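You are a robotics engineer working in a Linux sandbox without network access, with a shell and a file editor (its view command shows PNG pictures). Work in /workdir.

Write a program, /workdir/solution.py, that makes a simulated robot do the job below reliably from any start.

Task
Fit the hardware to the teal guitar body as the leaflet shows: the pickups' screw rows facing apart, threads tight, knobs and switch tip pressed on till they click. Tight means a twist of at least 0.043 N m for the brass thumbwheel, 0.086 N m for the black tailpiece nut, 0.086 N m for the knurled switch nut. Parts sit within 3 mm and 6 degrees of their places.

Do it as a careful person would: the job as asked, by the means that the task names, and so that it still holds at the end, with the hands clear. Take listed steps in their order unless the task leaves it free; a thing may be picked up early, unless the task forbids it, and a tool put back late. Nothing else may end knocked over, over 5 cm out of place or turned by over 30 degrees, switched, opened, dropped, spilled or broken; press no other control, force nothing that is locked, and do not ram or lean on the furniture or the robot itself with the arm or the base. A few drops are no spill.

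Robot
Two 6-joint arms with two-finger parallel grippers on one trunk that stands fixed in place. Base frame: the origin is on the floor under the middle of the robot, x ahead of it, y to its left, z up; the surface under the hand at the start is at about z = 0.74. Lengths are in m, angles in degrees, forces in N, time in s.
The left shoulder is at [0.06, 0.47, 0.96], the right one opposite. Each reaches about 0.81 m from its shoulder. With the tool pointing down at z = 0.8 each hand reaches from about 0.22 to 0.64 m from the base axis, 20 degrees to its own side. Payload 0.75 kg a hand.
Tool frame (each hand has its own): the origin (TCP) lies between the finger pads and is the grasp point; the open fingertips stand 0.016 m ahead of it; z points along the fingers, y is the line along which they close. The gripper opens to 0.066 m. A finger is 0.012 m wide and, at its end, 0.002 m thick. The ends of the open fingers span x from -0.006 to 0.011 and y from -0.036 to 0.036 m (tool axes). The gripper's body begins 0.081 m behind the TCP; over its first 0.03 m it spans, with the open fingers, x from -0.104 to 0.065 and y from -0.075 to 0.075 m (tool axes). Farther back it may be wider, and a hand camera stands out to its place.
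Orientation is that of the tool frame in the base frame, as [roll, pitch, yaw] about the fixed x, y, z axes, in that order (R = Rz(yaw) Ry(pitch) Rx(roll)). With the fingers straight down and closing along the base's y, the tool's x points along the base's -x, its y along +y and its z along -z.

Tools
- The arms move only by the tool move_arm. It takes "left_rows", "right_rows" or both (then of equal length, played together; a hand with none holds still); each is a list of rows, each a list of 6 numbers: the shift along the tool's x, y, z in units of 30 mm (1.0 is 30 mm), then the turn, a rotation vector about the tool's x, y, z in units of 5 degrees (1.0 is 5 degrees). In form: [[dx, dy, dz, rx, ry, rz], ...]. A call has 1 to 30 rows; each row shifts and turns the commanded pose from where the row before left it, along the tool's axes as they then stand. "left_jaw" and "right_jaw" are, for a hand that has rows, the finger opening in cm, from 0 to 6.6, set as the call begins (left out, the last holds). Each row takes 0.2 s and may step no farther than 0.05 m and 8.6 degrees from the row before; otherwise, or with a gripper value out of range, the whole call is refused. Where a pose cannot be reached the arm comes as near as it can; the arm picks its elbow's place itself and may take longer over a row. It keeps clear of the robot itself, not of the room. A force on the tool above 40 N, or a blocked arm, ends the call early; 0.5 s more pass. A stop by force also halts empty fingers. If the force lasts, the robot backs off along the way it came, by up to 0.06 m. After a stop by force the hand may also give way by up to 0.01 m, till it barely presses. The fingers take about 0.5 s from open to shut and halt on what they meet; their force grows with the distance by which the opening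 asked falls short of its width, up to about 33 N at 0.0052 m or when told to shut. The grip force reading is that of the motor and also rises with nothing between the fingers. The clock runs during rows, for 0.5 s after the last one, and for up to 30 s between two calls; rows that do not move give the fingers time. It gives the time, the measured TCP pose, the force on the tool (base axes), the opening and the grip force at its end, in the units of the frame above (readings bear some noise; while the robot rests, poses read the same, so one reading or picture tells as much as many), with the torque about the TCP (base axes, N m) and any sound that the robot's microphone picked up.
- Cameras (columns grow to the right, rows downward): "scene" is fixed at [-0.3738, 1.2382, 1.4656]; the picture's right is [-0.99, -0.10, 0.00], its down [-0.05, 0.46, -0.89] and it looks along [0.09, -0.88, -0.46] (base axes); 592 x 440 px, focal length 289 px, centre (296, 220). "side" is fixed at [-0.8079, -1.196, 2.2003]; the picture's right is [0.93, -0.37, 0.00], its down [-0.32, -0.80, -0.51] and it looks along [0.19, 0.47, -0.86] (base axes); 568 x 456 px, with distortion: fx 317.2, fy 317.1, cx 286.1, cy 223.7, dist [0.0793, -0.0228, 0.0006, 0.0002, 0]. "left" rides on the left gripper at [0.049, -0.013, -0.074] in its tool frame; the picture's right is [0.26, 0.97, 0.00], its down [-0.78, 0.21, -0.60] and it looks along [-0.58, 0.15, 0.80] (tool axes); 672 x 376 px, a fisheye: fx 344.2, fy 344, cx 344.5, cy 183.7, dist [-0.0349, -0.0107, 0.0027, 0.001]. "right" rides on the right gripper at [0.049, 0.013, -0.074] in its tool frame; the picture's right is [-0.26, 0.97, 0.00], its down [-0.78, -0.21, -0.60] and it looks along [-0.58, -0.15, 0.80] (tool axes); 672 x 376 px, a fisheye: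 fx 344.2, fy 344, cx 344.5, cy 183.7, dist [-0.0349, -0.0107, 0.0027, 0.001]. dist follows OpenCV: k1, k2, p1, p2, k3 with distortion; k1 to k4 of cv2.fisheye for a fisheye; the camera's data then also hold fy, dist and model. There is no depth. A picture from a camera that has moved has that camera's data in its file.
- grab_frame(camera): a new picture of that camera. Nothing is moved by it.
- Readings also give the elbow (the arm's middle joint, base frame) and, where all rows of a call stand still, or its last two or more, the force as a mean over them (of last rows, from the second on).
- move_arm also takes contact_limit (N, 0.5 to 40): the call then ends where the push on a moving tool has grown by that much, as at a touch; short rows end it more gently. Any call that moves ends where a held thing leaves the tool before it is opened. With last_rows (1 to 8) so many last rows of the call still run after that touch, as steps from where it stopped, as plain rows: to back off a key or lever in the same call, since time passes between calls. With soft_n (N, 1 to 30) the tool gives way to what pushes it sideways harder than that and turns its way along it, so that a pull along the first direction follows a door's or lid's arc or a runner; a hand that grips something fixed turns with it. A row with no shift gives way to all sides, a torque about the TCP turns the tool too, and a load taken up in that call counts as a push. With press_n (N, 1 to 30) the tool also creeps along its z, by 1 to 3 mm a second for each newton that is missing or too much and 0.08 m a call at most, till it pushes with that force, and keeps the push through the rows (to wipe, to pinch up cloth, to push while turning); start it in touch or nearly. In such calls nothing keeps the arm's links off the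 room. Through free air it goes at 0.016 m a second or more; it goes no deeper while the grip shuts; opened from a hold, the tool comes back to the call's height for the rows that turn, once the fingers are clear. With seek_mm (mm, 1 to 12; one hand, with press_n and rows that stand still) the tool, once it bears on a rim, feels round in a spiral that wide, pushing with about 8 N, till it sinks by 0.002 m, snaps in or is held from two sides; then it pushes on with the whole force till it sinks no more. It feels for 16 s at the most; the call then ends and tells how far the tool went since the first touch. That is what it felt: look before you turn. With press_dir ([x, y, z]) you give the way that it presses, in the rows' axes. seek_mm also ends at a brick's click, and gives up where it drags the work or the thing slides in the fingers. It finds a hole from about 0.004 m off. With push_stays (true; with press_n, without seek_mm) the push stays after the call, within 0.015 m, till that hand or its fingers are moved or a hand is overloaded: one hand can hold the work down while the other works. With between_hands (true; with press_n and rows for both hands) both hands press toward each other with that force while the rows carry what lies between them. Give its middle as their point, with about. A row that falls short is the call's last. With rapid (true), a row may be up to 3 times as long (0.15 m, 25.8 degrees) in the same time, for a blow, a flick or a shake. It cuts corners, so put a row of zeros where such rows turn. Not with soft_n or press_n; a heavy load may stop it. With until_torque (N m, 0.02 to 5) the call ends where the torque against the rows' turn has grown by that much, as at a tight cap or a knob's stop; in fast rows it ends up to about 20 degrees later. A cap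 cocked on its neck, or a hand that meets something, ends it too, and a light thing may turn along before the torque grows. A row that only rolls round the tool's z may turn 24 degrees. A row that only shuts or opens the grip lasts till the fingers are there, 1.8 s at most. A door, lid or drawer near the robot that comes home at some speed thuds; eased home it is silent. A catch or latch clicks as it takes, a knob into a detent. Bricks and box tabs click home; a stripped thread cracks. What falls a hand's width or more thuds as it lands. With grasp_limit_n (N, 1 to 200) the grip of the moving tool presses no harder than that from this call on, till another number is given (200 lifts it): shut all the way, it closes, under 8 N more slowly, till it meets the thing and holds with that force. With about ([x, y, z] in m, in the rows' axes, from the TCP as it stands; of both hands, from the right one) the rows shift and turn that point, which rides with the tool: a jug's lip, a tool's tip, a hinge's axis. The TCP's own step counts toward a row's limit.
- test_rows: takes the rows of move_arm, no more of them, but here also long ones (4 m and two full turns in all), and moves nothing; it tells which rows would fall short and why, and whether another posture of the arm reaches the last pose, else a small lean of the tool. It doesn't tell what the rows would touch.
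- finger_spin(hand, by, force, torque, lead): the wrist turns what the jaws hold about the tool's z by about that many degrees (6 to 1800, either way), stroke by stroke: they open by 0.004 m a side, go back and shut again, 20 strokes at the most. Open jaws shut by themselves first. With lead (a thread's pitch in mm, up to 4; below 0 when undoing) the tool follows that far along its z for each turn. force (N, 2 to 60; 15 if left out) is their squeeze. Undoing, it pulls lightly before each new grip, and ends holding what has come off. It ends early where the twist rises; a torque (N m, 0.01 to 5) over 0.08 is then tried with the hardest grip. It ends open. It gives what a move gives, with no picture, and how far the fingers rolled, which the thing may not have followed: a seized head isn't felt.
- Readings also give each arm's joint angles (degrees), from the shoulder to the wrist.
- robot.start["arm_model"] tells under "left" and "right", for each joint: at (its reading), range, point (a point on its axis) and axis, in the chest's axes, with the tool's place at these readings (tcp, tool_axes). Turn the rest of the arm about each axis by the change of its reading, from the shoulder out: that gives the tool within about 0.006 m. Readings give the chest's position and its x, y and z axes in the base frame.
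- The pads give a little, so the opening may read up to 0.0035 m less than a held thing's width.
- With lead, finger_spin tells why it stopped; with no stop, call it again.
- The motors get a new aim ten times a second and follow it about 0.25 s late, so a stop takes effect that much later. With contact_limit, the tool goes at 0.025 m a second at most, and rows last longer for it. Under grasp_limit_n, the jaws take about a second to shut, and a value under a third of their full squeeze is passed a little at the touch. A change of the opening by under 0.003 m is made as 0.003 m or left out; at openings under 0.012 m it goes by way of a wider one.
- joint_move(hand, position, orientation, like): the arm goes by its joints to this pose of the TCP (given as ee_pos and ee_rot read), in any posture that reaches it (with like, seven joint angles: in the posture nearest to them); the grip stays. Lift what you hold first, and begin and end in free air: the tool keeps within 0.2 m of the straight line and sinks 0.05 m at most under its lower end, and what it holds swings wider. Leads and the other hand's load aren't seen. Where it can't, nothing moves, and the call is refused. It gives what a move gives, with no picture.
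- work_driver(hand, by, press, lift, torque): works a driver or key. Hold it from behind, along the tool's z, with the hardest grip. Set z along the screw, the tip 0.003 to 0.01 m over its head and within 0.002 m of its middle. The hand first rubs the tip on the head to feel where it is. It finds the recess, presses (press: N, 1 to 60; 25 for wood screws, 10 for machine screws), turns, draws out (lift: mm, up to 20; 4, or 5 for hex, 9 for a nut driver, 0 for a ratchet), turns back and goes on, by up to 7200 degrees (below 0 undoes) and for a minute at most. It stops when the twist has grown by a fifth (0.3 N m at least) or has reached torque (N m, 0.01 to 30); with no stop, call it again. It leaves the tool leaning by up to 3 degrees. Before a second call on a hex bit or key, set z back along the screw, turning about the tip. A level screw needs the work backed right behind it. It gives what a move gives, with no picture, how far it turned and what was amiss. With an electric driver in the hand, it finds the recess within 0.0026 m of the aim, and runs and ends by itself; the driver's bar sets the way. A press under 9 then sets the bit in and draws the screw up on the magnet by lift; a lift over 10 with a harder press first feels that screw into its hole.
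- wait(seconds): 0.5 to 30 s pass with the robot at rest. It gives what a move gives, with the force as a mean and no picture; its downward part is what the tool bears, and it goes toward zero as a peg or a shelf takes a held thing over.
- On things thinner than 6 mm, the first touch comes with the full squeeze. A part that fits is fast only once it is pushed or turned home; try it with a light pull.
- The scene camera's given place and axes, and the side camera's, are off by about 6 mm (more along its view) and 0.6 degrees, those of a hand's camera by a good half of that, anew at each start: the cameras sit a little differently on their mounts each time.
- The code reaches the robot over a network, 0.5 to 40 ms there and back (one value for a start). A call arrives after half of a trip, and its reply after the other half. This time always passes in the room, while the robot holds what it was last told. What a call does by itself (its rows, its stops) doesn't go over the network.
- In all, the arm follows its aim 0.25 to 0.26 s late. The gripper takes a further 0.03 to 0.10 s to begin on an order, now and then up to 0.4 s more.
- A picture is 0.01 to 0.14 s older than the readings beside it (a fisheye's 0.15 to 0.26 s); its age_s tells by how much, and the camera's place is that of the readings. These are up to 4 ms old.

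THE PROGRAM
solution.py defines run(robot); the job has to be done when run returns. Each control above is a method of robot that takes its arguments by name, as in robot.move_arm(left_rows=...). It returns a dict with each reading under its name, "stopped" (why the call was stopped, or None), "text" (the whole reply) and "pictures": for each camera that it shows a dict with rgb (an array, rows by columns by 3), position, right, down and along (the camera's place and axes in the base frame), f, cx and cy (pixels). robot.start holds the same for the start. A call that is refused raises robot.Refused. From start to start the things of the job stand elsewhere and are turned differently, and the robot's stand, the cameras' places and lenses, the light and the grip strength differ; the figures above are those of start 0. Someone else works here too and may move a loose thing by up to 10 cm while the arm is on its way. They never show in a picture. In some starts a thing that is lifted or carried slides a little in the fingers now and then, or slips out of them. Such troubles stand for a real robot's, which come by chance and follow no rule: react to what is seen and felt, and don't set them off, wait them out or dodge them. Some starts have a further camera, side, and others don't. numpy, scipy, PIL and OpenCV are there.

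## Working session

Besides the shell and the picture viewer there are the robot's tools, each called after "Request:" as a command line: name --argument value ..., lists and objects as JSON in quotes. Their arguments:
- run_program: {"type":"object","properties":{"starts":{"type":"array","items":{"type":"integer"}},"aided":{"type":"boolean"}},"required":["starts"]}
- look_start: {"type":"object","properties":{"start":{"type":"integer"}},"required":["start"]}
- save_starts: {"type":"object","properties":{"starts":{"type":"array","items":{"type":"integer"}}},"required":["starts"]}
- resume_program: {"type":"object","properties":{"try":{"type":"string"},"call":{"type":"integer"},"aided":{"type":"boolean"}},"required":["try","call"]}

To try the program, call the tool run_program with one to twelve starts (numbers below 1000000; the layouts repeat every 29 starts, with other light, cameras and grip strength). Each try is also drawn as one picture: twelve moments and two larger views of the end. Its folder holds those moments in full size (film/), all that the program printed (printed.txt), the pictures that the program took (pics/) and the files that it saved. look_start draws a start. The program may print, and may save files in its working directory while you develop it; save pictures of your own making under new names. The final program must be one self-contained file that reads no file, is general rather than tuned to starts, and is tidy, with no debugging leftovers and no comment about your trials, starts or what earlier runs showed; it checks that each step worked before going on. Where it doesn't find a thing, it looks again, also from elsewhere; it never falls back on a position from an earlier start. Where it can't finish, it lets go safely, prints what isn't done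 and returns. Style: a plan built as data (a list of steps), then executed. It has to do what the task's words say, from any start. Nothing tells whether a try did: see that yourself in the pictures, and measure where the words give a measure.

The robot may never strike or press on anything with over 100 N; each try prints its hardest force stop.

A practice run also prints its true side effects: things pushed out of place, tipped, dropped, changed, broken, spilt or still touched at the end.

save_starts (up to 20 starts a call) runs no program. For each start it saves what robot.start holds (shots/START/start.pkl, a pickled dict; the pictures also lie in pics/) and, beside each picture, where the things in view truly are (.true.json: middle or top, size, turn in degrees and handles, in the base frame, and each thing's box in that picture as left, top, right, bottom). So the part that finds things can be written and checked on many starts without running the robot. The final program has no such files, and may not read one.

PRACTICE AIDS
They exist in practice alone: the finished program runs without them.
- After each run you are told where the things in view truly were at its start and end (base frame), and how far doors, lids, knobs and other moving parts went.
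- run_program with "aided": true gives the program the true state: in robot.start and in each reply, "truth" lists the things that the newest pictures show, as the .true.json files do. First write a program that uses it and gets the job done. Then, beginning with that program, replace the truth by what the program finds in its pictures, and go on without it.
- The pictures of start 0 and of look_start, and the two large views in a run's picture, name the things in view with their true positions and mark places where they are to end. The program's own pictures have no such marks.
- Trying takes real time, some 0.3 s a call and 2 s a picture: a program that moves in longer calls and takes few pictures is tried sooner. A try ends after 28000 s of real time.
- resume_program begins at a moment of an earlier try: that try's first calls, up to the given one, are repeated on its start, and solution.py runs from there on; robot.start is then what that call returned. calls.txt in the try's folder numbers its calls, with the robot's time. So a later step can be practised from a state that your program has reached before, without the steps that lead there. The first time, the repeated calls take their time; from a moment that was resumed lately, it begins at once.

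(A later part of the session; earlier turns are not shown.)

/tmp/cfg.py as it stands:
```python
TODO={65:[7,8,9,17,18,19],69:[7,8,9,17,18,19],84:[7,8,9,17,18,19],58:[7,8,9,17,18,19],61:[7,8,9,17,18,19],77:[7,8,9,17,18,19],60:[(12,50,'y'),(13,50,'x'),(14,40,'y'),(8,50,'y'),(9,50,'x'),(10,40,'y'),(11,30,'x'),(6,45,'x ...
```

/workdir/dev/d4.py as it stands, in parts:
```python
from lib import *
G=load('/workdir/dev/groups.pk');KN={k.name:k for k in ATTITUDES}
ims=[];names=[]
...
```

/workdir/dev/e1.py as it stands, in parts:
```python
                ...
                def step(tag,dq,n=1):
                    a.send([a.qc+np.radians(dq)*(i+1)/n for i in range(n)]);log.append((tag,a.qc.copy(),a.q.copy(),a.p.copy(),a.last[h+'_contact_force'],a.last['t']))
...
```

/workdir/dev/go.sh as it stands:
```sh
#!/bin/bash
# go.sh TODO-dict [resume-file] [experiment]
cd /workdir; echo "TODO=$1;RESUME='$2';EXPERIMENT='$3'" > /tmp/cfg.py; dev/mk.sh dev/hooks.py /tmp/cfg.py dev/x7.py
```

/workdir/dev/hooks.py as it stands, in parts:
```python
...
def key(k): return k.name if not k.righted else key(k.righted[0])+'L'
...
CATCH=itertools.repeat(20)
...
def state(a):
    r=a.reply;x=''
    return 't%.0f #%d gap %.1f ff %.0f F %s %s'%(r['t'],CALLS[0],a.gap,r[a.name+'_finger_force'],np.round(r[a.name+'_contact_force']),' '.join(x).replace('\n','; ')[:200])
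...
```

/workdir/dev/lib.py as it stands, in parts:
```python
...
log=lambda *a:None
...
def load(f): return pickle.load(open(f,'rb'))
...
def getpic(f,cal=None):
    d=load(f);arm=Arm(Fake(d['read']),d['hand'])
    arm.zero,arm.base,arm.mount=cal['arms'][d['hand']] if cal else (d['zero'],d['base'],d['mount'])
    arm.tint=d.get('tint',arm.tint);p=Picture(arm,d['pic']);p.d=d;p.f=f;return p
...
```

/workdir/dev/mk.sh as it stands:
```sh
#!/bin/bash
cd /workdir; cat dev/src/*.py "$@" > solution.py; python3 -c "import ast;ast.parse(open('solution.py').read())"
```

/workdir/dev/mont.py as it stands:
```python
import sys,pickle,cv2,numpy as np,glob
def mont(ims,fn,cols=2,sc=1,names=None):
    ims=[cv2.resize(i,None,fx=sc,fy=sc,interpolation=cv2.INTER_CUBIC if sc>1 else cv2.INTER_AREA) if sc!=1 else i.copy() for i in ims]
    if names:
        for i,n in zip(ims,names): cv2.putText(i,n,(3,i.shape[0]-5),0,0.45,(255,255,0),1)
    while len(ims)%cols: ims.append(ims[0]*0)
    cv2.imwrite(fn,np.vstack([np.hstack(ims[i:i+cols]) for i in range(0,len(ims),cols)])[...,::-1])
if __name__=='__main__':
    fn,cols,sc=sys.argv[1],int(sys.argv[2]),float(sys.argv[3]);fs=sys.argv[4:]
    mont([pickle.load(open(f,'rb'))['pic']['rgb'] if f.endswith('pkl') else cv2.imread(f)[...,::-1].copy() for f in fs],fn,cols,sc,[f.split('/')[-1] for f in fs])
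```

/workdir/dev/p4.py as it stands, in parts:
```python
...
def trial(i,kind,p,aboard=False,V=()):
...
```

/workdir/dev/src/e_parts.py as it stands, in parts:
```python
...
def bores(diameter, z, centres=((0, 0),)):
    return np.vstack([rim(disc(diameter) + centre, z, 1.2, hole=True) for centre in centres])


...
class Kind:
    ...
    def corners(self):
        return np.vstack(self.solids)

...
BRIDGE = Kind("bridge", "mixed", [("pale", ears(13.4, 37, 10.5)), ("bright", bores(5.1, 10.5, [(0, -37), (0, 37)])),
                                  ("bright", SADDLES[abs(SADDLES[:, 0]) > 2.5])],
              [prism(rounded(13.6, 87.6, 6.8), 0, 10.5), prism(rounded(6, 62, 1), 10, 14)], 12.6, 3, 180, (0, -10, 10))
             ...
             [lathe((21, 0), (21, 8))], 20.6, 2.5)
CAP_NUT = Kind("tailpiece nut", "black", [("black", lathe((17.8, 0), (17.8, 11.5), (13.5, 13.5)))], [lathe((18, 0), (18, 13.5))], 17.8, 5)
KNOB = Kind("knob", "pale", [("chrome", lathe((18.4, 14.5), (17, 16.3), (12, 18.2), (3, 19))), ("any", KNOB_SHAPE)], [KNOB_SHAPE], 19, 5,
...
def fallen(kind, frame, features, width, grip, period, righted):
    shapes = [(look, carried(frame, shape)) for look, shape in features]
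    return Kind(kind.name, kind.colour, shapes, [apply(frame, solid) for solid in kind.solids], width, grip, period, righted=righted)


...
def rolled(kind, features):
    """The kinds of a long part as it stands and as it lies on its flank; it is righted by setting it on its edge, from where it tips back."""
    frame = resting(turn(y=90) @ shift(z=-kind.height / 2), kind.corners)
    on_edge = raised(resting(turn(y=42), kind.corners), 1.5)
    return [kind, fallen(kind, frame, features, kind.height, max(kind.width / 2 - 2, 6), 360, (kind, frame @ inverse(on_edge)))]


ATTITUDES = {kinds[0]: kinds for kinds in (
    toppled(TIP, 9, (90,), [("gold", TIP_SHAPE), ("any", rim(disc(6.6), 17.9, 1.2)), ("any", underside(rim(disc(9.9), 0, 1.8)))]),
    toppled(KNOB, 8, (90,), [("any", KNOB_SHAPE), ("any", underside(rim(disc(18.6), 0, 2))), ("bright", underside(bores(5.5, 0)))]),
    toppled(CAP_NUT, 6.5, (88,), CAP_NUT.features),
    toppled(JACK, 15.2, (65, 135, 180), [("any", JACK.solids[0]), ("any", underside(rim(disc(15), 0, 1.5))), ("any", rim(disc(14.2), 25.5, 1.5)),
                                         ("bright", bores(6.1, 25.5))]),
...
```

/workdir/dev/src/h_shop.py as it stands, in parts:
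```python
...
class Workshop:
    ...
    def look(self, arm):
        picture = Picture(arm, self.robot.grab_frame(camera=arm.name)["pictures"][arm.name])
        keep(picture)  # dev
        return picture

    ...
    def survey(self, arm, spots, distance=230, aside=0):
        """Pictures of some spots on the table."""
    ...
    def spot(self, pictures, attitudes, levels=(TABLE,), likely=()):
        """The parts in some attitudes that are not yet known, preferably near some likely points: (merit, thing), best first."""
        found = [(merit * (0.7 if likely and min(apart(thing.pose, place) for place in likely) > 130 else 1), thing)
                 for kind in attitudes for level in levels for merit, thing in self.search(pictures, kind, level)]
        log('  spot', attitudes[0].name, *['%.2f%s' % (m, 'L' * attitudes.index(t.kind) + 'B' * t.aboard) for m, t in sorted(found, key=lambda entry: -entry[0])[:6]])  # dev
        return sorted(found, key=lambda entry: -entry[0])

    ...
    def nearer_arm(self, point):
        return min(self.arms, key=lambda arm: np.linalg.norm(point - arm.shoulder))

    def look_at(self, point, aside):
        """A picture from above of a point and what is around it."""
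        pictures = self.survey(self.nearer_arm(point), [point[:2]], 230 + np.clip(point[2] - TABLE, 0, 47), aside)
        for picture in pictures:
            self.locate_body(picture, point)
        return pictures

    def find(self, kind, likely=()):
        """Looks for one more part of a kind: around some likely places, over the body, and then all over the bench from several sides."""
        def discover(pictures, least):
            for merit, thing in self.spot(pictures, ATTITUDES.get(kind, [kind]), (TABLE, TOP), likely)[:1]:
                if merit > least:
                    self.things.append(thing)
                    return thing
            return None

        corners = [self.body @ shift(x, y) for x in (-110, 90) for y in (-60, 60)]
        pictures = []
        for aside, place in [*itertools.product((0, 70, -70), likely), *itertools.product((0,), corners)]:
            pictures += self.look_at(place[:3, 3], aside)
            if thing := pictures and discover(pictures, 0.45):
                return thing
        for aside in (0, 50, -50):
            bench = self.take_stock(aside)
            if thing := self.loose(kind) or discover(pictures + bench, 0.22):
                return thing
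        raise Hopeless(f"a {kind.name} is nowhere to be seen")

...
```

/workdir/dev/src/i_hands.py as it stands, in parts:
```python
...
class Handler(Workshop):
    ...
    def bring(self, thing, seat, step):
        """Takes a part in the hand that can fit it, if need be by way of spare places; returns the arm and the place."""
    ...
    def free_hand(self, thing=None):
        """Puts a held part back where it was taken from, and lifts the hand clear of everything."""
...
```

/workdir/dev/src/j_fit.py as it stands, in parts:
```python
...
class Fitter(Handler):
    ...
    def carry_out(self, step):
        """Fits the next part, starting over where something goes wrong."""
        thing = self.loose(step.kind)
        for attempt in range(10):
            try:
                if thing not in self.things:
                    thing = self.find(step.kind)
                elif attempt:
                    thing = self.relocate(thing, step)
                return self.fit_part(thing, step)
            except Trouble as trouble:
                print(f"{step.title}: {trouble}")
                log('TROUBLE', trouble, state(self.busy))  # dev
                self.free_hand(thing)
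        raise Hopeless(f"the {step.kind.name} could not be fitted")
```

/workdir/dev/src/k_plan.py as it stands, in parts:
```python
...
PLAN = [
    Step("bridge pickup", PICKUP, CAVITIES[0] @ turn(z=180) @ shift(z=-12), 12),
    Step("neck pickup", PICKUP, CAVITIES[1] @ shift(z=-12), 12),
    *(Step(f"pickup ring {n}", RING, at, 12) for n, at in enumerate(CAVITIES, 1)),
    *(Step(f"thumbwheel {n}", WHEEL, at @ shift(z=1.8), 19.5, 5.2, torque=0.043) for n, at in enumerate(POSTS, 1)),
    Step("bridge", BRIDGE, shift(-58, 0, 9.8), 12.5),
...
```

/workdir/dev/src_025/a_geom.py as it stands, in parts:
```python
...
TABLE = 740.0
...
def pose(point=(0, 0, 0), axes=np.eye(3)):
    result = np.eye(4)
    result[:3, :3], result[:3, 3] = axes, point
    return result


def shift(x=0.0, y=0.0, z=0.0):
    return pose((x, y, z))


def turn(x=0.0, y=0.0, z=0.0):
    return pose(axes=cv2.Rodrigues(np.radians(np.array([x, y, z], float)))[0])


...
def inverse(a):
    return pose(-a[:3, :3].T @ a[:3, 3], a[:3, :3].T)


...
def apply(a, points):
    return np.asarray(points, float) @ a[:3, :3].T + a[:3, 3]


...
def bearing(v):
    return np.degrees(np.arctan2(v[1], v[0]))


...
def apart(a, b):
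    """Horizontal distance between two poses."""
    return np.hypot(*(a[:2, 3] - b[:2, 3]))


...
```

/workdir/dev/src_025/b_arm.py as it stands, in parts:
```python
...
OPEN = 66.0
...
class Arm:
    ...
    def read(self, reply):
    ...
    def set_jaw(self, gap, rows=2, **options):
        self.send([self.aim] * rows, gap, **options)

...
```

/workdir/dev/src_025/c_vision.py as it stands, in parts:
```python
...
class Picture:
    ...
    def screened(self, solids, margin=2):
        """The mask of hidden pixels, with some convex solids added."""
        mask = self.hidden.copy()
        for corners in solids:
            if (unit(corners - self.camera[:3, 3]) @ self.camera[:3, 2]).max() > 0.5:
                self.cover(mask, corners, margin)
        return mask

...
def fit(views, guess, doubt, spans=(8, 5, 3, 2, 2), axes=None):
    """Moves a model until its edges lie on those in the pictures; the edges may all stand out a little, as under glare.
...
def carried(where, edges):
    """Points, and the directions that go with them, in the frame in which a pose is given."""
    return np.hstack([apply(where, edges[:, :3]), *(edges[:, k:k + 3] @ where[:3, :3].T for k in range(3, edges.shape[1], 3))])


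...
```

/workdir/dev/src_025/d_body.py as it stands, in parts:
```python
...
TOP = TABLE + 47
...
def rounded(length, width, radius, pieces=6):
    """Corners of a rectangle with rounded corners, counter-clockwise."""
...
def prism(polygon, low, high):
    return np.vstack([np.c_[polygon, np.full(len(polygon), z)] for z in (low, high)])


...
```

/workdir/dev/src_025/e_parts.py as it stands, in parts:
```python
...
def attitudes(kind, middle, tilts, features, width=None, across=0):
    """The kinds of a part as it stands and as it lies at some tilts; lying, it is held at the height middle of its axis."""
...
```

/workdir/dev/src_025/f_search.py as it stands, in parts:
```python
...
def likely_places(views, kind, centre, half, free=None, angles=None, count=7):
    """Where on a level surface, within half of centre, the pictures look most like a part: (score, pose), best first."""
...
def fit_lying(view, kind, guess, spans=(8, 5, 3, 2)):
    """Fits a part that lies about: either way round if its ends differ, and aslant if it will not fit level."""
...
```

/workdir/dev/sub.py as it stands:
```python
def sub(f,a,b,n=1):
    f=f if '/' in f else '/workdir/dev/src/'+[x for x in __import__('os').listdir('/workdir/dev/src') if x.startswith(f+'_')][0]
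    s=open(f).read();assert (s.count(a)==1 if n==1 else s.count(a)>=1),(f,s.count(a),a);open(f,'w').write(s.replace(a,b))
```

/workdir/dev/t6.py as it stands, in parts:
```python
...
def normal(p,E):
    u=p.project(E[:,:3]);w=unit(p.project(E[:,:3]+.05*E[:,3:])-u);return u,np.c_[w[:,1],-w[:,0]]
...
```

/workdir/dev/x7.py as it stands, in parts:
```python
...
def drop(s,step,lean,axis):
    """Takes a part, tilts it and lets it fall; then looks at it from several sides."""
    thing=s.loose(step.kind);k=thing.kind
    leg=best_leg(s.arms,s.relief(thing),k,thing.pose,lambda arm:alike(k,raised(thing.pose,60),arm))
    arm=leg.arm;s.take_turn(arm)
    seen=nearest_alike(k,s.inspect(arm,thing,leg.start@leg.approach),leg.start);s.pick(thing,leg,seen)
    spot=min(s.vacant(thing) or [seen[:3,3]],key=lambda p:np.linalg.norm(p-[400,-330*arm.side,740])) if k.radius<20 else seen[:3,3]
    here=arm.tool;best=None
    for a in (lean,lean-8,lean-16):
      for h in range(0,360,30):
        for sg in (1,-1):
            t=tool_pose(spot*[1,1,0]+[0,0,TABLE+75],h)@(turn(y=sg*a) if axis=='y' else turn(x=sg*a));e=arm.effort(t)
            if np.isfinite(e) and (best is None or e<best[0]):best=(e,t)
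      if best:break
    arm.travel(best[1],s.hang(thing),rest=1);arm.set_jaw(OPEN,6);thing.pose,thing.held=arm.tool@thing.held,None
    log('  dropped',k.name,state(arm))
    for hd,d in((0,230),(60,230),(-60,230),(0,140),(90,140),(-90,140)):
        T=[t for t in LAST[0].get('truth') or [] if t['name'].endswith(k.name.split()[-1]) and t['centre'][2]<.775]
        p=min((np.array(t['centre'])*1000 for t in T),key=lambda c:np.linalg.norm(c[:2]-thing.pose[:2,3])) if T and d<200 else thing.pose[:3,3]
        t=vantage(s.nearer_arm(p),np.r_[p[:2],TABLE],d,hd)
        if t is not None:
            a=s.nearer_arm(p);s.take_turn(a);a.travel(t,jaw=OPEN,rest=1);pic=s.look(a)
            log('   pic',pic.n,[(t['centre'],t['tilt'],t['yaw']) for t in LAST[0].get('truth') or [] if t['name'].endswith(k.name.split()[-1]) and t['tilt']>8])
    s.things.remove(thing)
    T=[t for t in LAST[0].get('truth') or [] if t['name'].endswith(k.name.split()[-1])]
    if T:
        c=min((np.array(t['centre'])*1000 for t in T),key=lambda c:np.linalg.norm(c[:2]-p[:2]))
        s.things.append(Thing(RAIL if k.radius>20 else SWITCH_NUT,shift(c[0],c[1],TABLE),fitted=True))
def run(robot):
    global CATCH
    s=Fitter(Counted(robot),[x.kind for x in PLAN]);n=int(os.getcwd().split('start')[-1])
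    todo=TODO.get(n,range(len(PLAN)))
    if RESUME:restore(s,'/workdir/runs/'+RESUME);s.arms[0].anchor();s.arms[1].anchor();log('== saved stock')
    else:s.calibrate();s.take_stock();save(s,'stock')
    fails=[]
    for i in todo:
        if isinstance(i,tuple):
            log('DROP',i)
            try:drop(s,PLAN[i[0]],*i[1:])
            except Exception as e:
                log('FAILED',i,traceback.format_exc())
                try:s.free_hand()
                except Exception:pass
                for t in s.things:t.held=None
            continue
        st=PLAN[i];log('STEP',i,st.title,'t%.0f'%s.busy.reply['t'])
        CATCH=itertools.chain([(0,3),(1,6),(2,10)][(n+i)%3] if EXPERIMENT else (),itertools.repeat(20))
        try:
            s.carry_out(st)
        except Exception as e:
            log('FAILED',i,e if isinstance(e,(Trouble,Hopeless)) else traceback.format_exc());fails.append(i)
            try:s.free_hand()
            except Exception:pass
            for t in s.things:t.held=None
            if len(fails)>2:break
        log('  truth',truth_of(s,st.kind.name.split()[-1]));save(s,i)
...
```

View /workdir/pics/a.png

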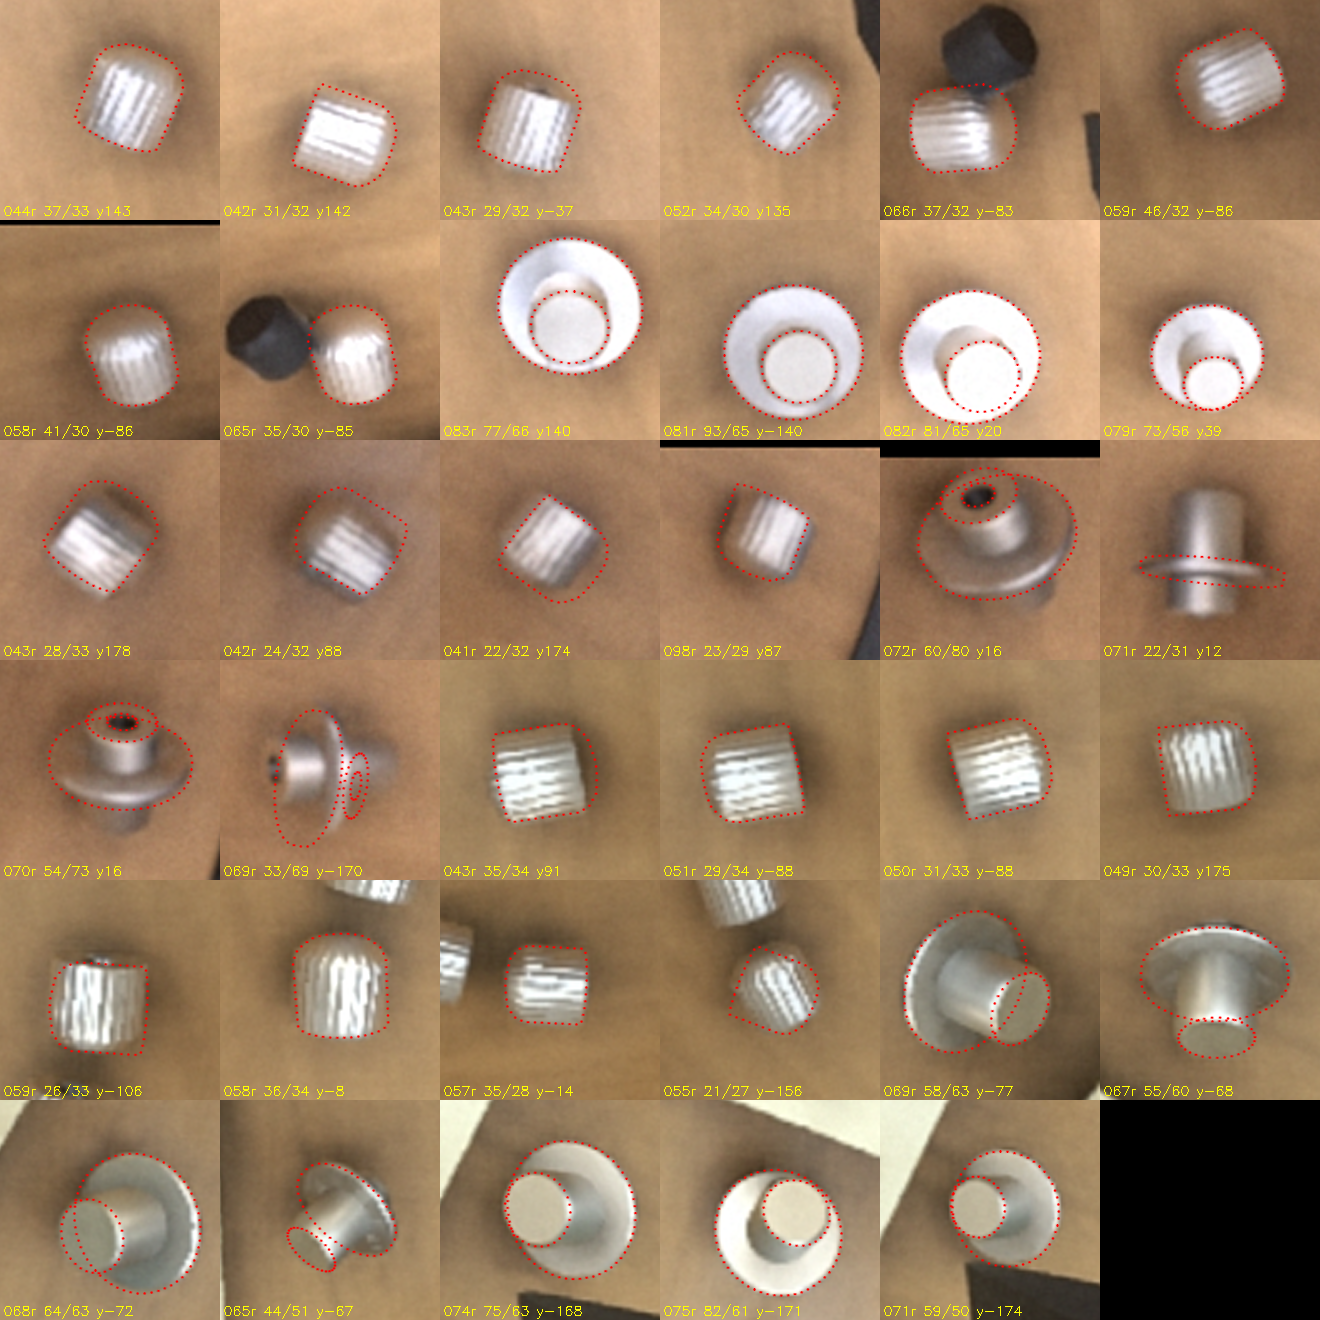

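```bash
cd /workdir && PYTHONPATH=dev python3 - <<'E'
from sub import sub
sub('e','''    righted: tuple = None   # for a fallen part: its kind when it has been turned up once, and that kind's frame in this one
''','''    righted: tuple = None   # for a fallen part: its kind when it has been turned up once, and that kind's frame in this one
    credit: float = 1.0     # less where its edges would fit the standing part too
''')
sub('e','''def fallen(kind, frame, features, width, grip, period, righted):
    shapes = [(look, carried(frame, shape)) for look, shape in features]
    return Kind(kind.name, kind.colour, shapes, [apply(frame, solid) for solid in kind.solids], width, grip, period, righted=righted)


def toppled(kind, middle, tilts, features):''','''def fallen(kind, frame, features, width, grip, period, righted, credit):
    shapes, solids = [(look, carried(frame, shape)) for look, shape in features], [apply(frame, solid) for solid in kind.solids]
    return Kind(kind.name, kind.colour, shapes, solids, width, grip, period, righted=righted, credit=credit)


def toppled(kind, middle, tilts, features, credit=1.0):''')
sub('e','''(kinds[-1], frame @ inverse(last))))''','''(kinds[-1], frame @ inverse(last)), credit))''')
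sub('e','''(kind, frame @ inverse(on_edge)))]''','''(kind, frame @ inverse(on_edge)), 0.7)]''')
sub('e','''("bright", bores(6.1, 25.5))]),
    rolled(BRIDGE, [("mixed", prism(rounded(12.6, 86, 5), 0, 10.5)), ("gold", prism(rounded(6, 61, 1), 11, 14))]),''','''("bright", bores(6.1, 25.5))], 0.65),
    rolled(BRIDGE, [("any", prism(rounded(12.6, 87, 5), 0, 10.5)), *(("gold", prism(rounded(5, 7.5, 1) + [0, 10.24 * k], 10.5, 14)) for k in np.arange(6) - 2.5)]),''')
sub('e','''    fitted: bool = False
''','''    fitted: bool = False
    sure: bool = False      # which way round it lies has been settled from several sides
''')
sub('f','''def fit_lying(view, kind, guess, spans=(8, 5, 3, 2)):
    """Fits a part that lies about: either way round if its ends differ, and aslant if it will not fit level."""
    guesses = [guess, guess @ turn(z=180)] if kind.period == 360 else [guess]''','''def fit_lying(view, kind, guess, spans=(8, 5, 3, 2), sure=False):
    """Fits a part that lies about: either way round if its ends differ, and aslant if it will not fit level."""
    guesses = [guess, guess @ turn(z=180)] if kind.period == 360 and not sure else [guess]''')
sub('f','''def fit_held(picture''','''def fit_attitude(views, kinds, point):
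    """In which of some attitudes a part lies over a point, by several views: (merit, kind, pose)."""
    found = []
    for kind in kinds:
        middle = (kind.corners.min(0) + kind.corners.max(0)) / 2 * [1, 1, 0]
        for angle in np.arange(0, kind.period or 1, 15):
            start = shift(*point) @ turn(z=angle) @ shift(*-middle)
            fits = [fit([(*view, kind.edges)], start, (4, 4, 0.7, 0.3, 0.3, 6 if kind.period else 0.1), (16, 12, 8, 5, 3, 2), np.eye(4)) for view in views]
            best = max(fits, key=lambda each: each.evidence).pose
            merit = kind.credit * sum(each.matched for each in fits) / (sum(each.seen for each in fits) + 20)
            found.append((merit, kind, pose((*best[:2, 3], point[2]), best[:3, :3])))
    return max(found, key=lambda entry: entry[0])


def fit_held(picture''')
sub('i','''thing.kind, thing.pose, (20, 14, 8, 5, 3, 2))''','''thing.kind, thing.pose, (20, 14, 8, 5, 3, 2), thing.sure)''')
sub('i','''                thing.pose = thing.pose @ frame
''','''                thing.pose, thing.sure = thing.pose @ frame, thing.kind.righted is not None
''')
sub('h','''found.append((score * fitted.quality * 0.7 ** misses, thing))''','''found.append((score * fitted.quality * kind.credit ** 0.5 * 0.7 ** misses, thing))''')
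sub('h','''    def look_at(self, point, aside):
        """A picture from above of a point and what is around it."""
        pictures = self.survey(self.nearer_arm(point), [point[:2]], 230 + np.clip(point[2] - TABLE, 0, 47), aside)''','''    def look_at(self, point, aside, distance=230):
        """A picture from above of a point and what is around it."""
        pictures = self.survey(self.nearer_arm(point), [point[:2]], distance + np.clip(point[2] - TABLE, 0, 47), aside)''')
sub('h','''    def find(self, kind, likely=()):
        """Looks for one more part of a kind: around some likely places, over the body, and then all over the bench from several sides."""
        def discover(pictures, least):
            for merit, thing in self.spot(pictures, ATTITUDES.get(kind, [kind]), (TABLE, TOP), likely)[:1]:
                if merit > least:
                    self.things.append(thing)
                    return thing
            return None
''','''    def identify(self, thing, kinds):
        """Looks at a part that may have fallen over from several sides; tells whether it is there in one of some attitudes."""
        point = np.r_[np.vstack(thing.solids).mean(0)[:2], TOP if thing.aboard else TABLE]
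        pictures = [picture for aside in (0, 90, -90, 150) for picture in self.look_at(point, aside, 150)]
        if len(pictures) > 1:
            screens = self.screens(point[2] + 4, thing)
            merit, kind, place = fit_attitude([(picture, picture.screened(screens)) for picture in pictures], kinds, point)
            log('  identify', kind.name, kinds.index(kind), '%.2f' % merit, place[:3, 3], bearing(place[:2, 0]), [p.n for p in pictures])  # dev
            if merit < 0.3:
                self.misses.append(thing)
                return False
            thing.kind, thing.pose, thing.sure = kind, place, kind.righted is not None
        return True

    def find(self, kind, likely=()):
        """Looks for one more part of a kind: around some likely places, over the body, and then all over the bench from several sides."""
        def discover(pictures, least):
            kinds = ATTITUDES.get(kind, [kind])
            for merit, thing in self.spot(pictures, kinds, (TABLE, TOP), likely)[:2]:
                if merit > least and (len(kinds) == 1 or self.identify(thing, kinds)):
                    self.things.append(thing)
                    return thing
            return None
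''')
E
cat > dev/d5.py <<'E'
from lib import *
import time
G=load('/workdir/dev/groups.pk');KN={k.name:k for k in ATTITUDES}
rng=np.random.default_rng(0)
for k,v in G.items():
    if len(v)<3 or k[3]<30 and k[1] in('knob','tailpiece nut'):continue
    v=sorted(v);ps=[getpic(f) for d,f in v[:4]];t0=time.time();kinds=ATTITUDES[KN[k[1]]];X=np.r_[np.array(k[2][:2])*1000,740]
    m,kd,P=fit_attitude([(p,p.hidden) for p in ps],kinds,X+np.r_[rng.normal(0,2,2),0])
    p=getpic(v[-1][1]);views=[(p,p.hidden)];o=[]
    for a in kinds:
        c=[(sc*fit_lying(views[0],a,pl).quality*a.credit**.5,apart(pl,shift(*X))) for sc,pl in likely_places(views,a,X,(60,60))]
        o.append('%.2f/%.2f'%(max([x for x,d in c if d<15],default=0),max([x for x,d in c if d>=15],default=0)))
    print(k[0],k[1][-6:],'tilt',k[3],'->',kinds.index(kd),'%.2f y%.0f'%(m,bearing(P[:2,0])),'spot',*o,'%.1fs'%(time.time()-t0),flush=True)
E
python3 dev/d5.py
```

```text
60 t jack tilt 0 -> 0 0.66 y0 spot 0.72/0.01 0.19/0.07 0.31/0.09 0.70/0.00 5.3s
60 pickup tilt 0 -> 0 0.77 y121 spot 0.82/0.09 0.37/0.10 4.8s
60 pickup tilt 0 -> 0 0.69 y117 spot 0.57/0.11 0.50/0.07 4.8s
60 knob tilt 90 -> 1 0.82 y142 spot 0.57/0.27 0.86/0.44 1.9s
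60 knob tilt 90 -> 1 1.09 y-84 spot 0.58/0.08 0.32/0.08 1.8s
60 ce nut tilt 87 -> 1 0.75 y-60 spot 0.36/0.45 0.47/0.68 1.7s
60 ce nut tilt 87 -> 1 0.88 y61 spot 0.57/0.09 0.84/0.14 1.1s
60 t jack tilt 180 -> 3 0.76 y-0 spot 0.51/0.06 0.16/0.21 0.28/0.16 0.78/0.15 2.8s
60 bridge tilt 0 -> 0 0.96 y30 spot 0.52/0.10 0.25/0.08 4.3s
60 lpiece tilt 0 -> 0 0.92 y74 spot 0.00/0.04 0.13/0.00 2.6s
60 pickup tilt 0 -> 0 0.76 y65 spot 0.45/0.00 0.17/0.06 2.8s
62 knob tilt 90 -> 1 0.62 y178 spot 0.13/0.04 0.21/0.00 1.2s
62 t jack tilt 65 -> 1 0.35 y15 spot 0.13/0.02 0.31/0.05 0.34/0.04 0.24/0.03 3.8s
62 lpiece tilt 0 -> 0 0.94 y144 spot 0.79/0.04 0.19/0.06 2.6s
62 bridge tilt 90 -> 1 0.57 y122 spot 0.00/0.15 0.00/0.22 4.8s
62 lpiece tilt 0 -> 0 0.93 y27 spot 0.83/0.05 0.19/0.09 2.8s
64 pickup tilt 0 -> 0 0.81 y141 spot 0.73/0.05 0.21/0.09 2.4s
64 knob tilt 87 -> 1 0.79 y-88 spot 0.43/0.49 0.42/0.67 1.3s
64 knob tilt 90 -> 1 0.77 y-14 spot 0.58/0.65 0.76/0.51 1.9s
64 t jack tilt 135 -> 2 0.54 y-70 spot 0.20/0.14 0.20/0.44 0.24/0.38 0.30/0.16 4.7s
64 t jack tilt 135 -> 2 0.72 y-172 spot 0.31/0.02 0.14/0.07 0.21/0.05 0.49/0.03 3.5s
64 bridge tilt 180 -> 1 0.42 y19 spot 0.52/0.08 0.47/0.15 6.7s
64 pickup tilt 90 -> 1 0.70 y81 spot 0.17/0.00 0.39/0.07 5.0s
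```

```bash
cd /workdir && sed -i 's/discover(pictures, 0.45)/discover(pictures, 0.38)/' dev/src/h_shop.py && cd dev && python3 - <<'E'
from p4 import *
rng=np.random.default_rng(0)
V=[np.array([400,-330,740.]),np.array([520,-400,740.]),np.array([430,340,740.])]
for i in (0,6,7,8,10,12):
  for kind in ATTITUDES[PLAN[i].kind][1:]:
    for n in range(3):
        y=rng.uniform(-450,-250) if i>7 else rng.uniform(290,400)
        p=shift(rng.uniform(330,650),y,740)@turn(z=rng.uniform(0,360))
        print(i,kind.name,p[:2,3].round(),round(bearing(p[:2,0])),trial(i,kind,p,V=V),flush=True)
E
```

```text
0 pickup [416. 360.] 15 L0>48(7) L6>6(1)  2s
0 pickup [590. 292.] -31 L0>48(7) L6>6(1)  1s
0 pickup [563. 357.] -164 L0>48(7) L6>6(1)  1s
6 bridge [591. 393.] 1 L0>48(8) L0>0(0)  1s
6 bridge [341. 384.] -97 L0>48(7) L0>0(0)  1s
6 bridge [606. 309.] -165 L0>48(8) L0>0(0)  1s
7 tailpiece [465. 323.] 10 L0>48(7) L0>0(0)  0s
7 tailpiece [545. 304.] -127 L0>48(7) L0>0(0)  0s
7 tailpiece [453. 358.] -1 L0>48(7) L0>0(0)  1s
8 tailpiece nut [ 549. -254.] -126 FAIL 3s
8 tailpiece nut [ 454. -312.] 49 FAIL 4s
8 tailpiece nut [ 498. -306.] 112 FAIL 3s
10 output jack [ 615. -353.] -24 R35>30(5) L0>0(0)  0s
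10 output jack [ 513. -378.] 116 R28>37(5) L0>0(0)  0s
10 output jack [ 438. -331.] 141 R35>30(5) L0>0(0)  0s
10 output jack [ 403. -272.] -136 R35>-35(7) L28>-37(5) L0>0(0)  2s
10 output jack [ 596. -433.] -77 R21>-49(7) L14>-51(8) L0>0(0)  1s
10 output jack [ 610. -402.] 21 R21>49(8) L35>30(5) L0>0(0)  1s
10 output jack [ 378. -383.] 162 R21>24(3) L35>-35(6) L21>-44(6) L0>0(0)  2s
10 output jack [ 404. -291.] 19 R21>24(3) L35>-35(6) L21>-44(6) L0>0(0)  3s
10 output jack [ 394. -369.] 33 R21>24(3) L35>-35(6) L21>-44(6) L0>0(0)  3s
12 knob [ 426. -334.] -118 R42>48(10) L0>0(0)  0s
12 knob [ 631. -410.] 131 R7>7(14) L42>-48(10) L0>0(0)  4s
12 knob [ 531. -429.] -26 R42>48(10) L0>0(0)  0s
```

```bash
cd /workdir && sed -i 's/toppled(CAP_NUT, 6.5, (88,)/toppled(CAP_NUT, 8, (88,)/' dev/src/e_parts.py && cd dev && python3 - <<'E'
from p4 import *
rng=np.random.default_rng(0)
V=[np.array([400,-330,740.]),np.array([520,-400,740.]),np.array([430,340,740.])]
for i in (8,):
  for kind in ATTITUDES[PLAN[i].kind][1:]:
    for n in range(4):
        y=rng.uniform(-450,-250) if i>7 else rng.uniform(290,400)
        p=shift(rng.uniform(330,650),y,740)@turn(z=rng.uniform(0,360))
        print(i,kind.name,p[:2,3].round(),round(bearing(p[:2,0])),trial(i,kind,p,V=V),flush=True)
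E
```

```text
8 tailpiece nut [ 416. -323.] 15 R42>46(10) L0>0(0)  1s
8 tailpiece nut [ 590. -447.] -31 R42>46(10) L0>0(0)  1s
8 tailpiece nut [ 563. -329.] -164 R42>46(10) L0>0(0)  1s
8 tailpiece nut [ 591. -263.] 1 R42>46(10) L0>0(0)  1s
```

```bash
cd /workdir && PYTHONPATH=dev python3 - <<'E'
from sub import sub
sub('j','''            except Trouble as trouble:
                print(f"{step.title}: {trouble}")
''','''            except (Trouble, ValueError, LookupError, cv2.error) as trouble:
                print(f"{step.title}: {trouble}")
                log('' if isinstance(trouble, Trouble) else 'BUG ' + __import__('traceback').format_exc())  # dev
''')
s=open('dev/x7.py').read()
a=s.index("    log('  dropped'");b=s.index('def run(robot)')
s=s[:a]+'''    log('  dropped',k.name,state(arm));s.free_hand();s.robot.wait(seconds=4)
    def truth():return [(t['centre'],t['tilt']) for t in LAST[0].get('truth') or [] if t['name'].endswith(k.name.split()[-1])]
    for attempt in range(4):
        try:
            s.things.remove(thing);thing=s.find(k,[thing.pose]);log('  found',key(thing.kind),thing.pose[:3,3],truth())
            arm,place=s.bring(thing,PLAN[11].seat@step.seat if step.host else step.seat,step);log('  BROUGHT',truth());s.free_hand(thing);s.look(arm);log('  after',truth());thing.fitted=True;return
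        except Trouble as e:log('TROUBLE',e,truth());s.free_hand(thing)
'''+s[b:]
s=s.replace("TABLE+75","TABLE+k.height/2+16+lean*.35").replace("arm.set_jaw(OPEN,6)","arm.set_jaw(k.width+14,6)")
s=s.replace("    global CATCH\n","").replace("        CATCH=itertools.chain([(0,3),(1,6),(2,10)][(n+i)%3] if EXPERIMENT else (),itertools.repeat(20))\n","")
open('dev/x7.py','w').write(s)
E
sed -i '/^CATCH=/d' dev/hooks.py
dev/go.sh "{94:[17,18,19],113:[17,18,19],88:[17,18,19],105:[17],107:[17],106:[17],87:[(12,50,'y'),(8,50,'y'),(10,35,'x'),(6,48,'x')],90:[(12,50,'x'),(10,45,'y'),(7,50,'x'),(0,50,'x')]}"
```

```text
(no output)
```

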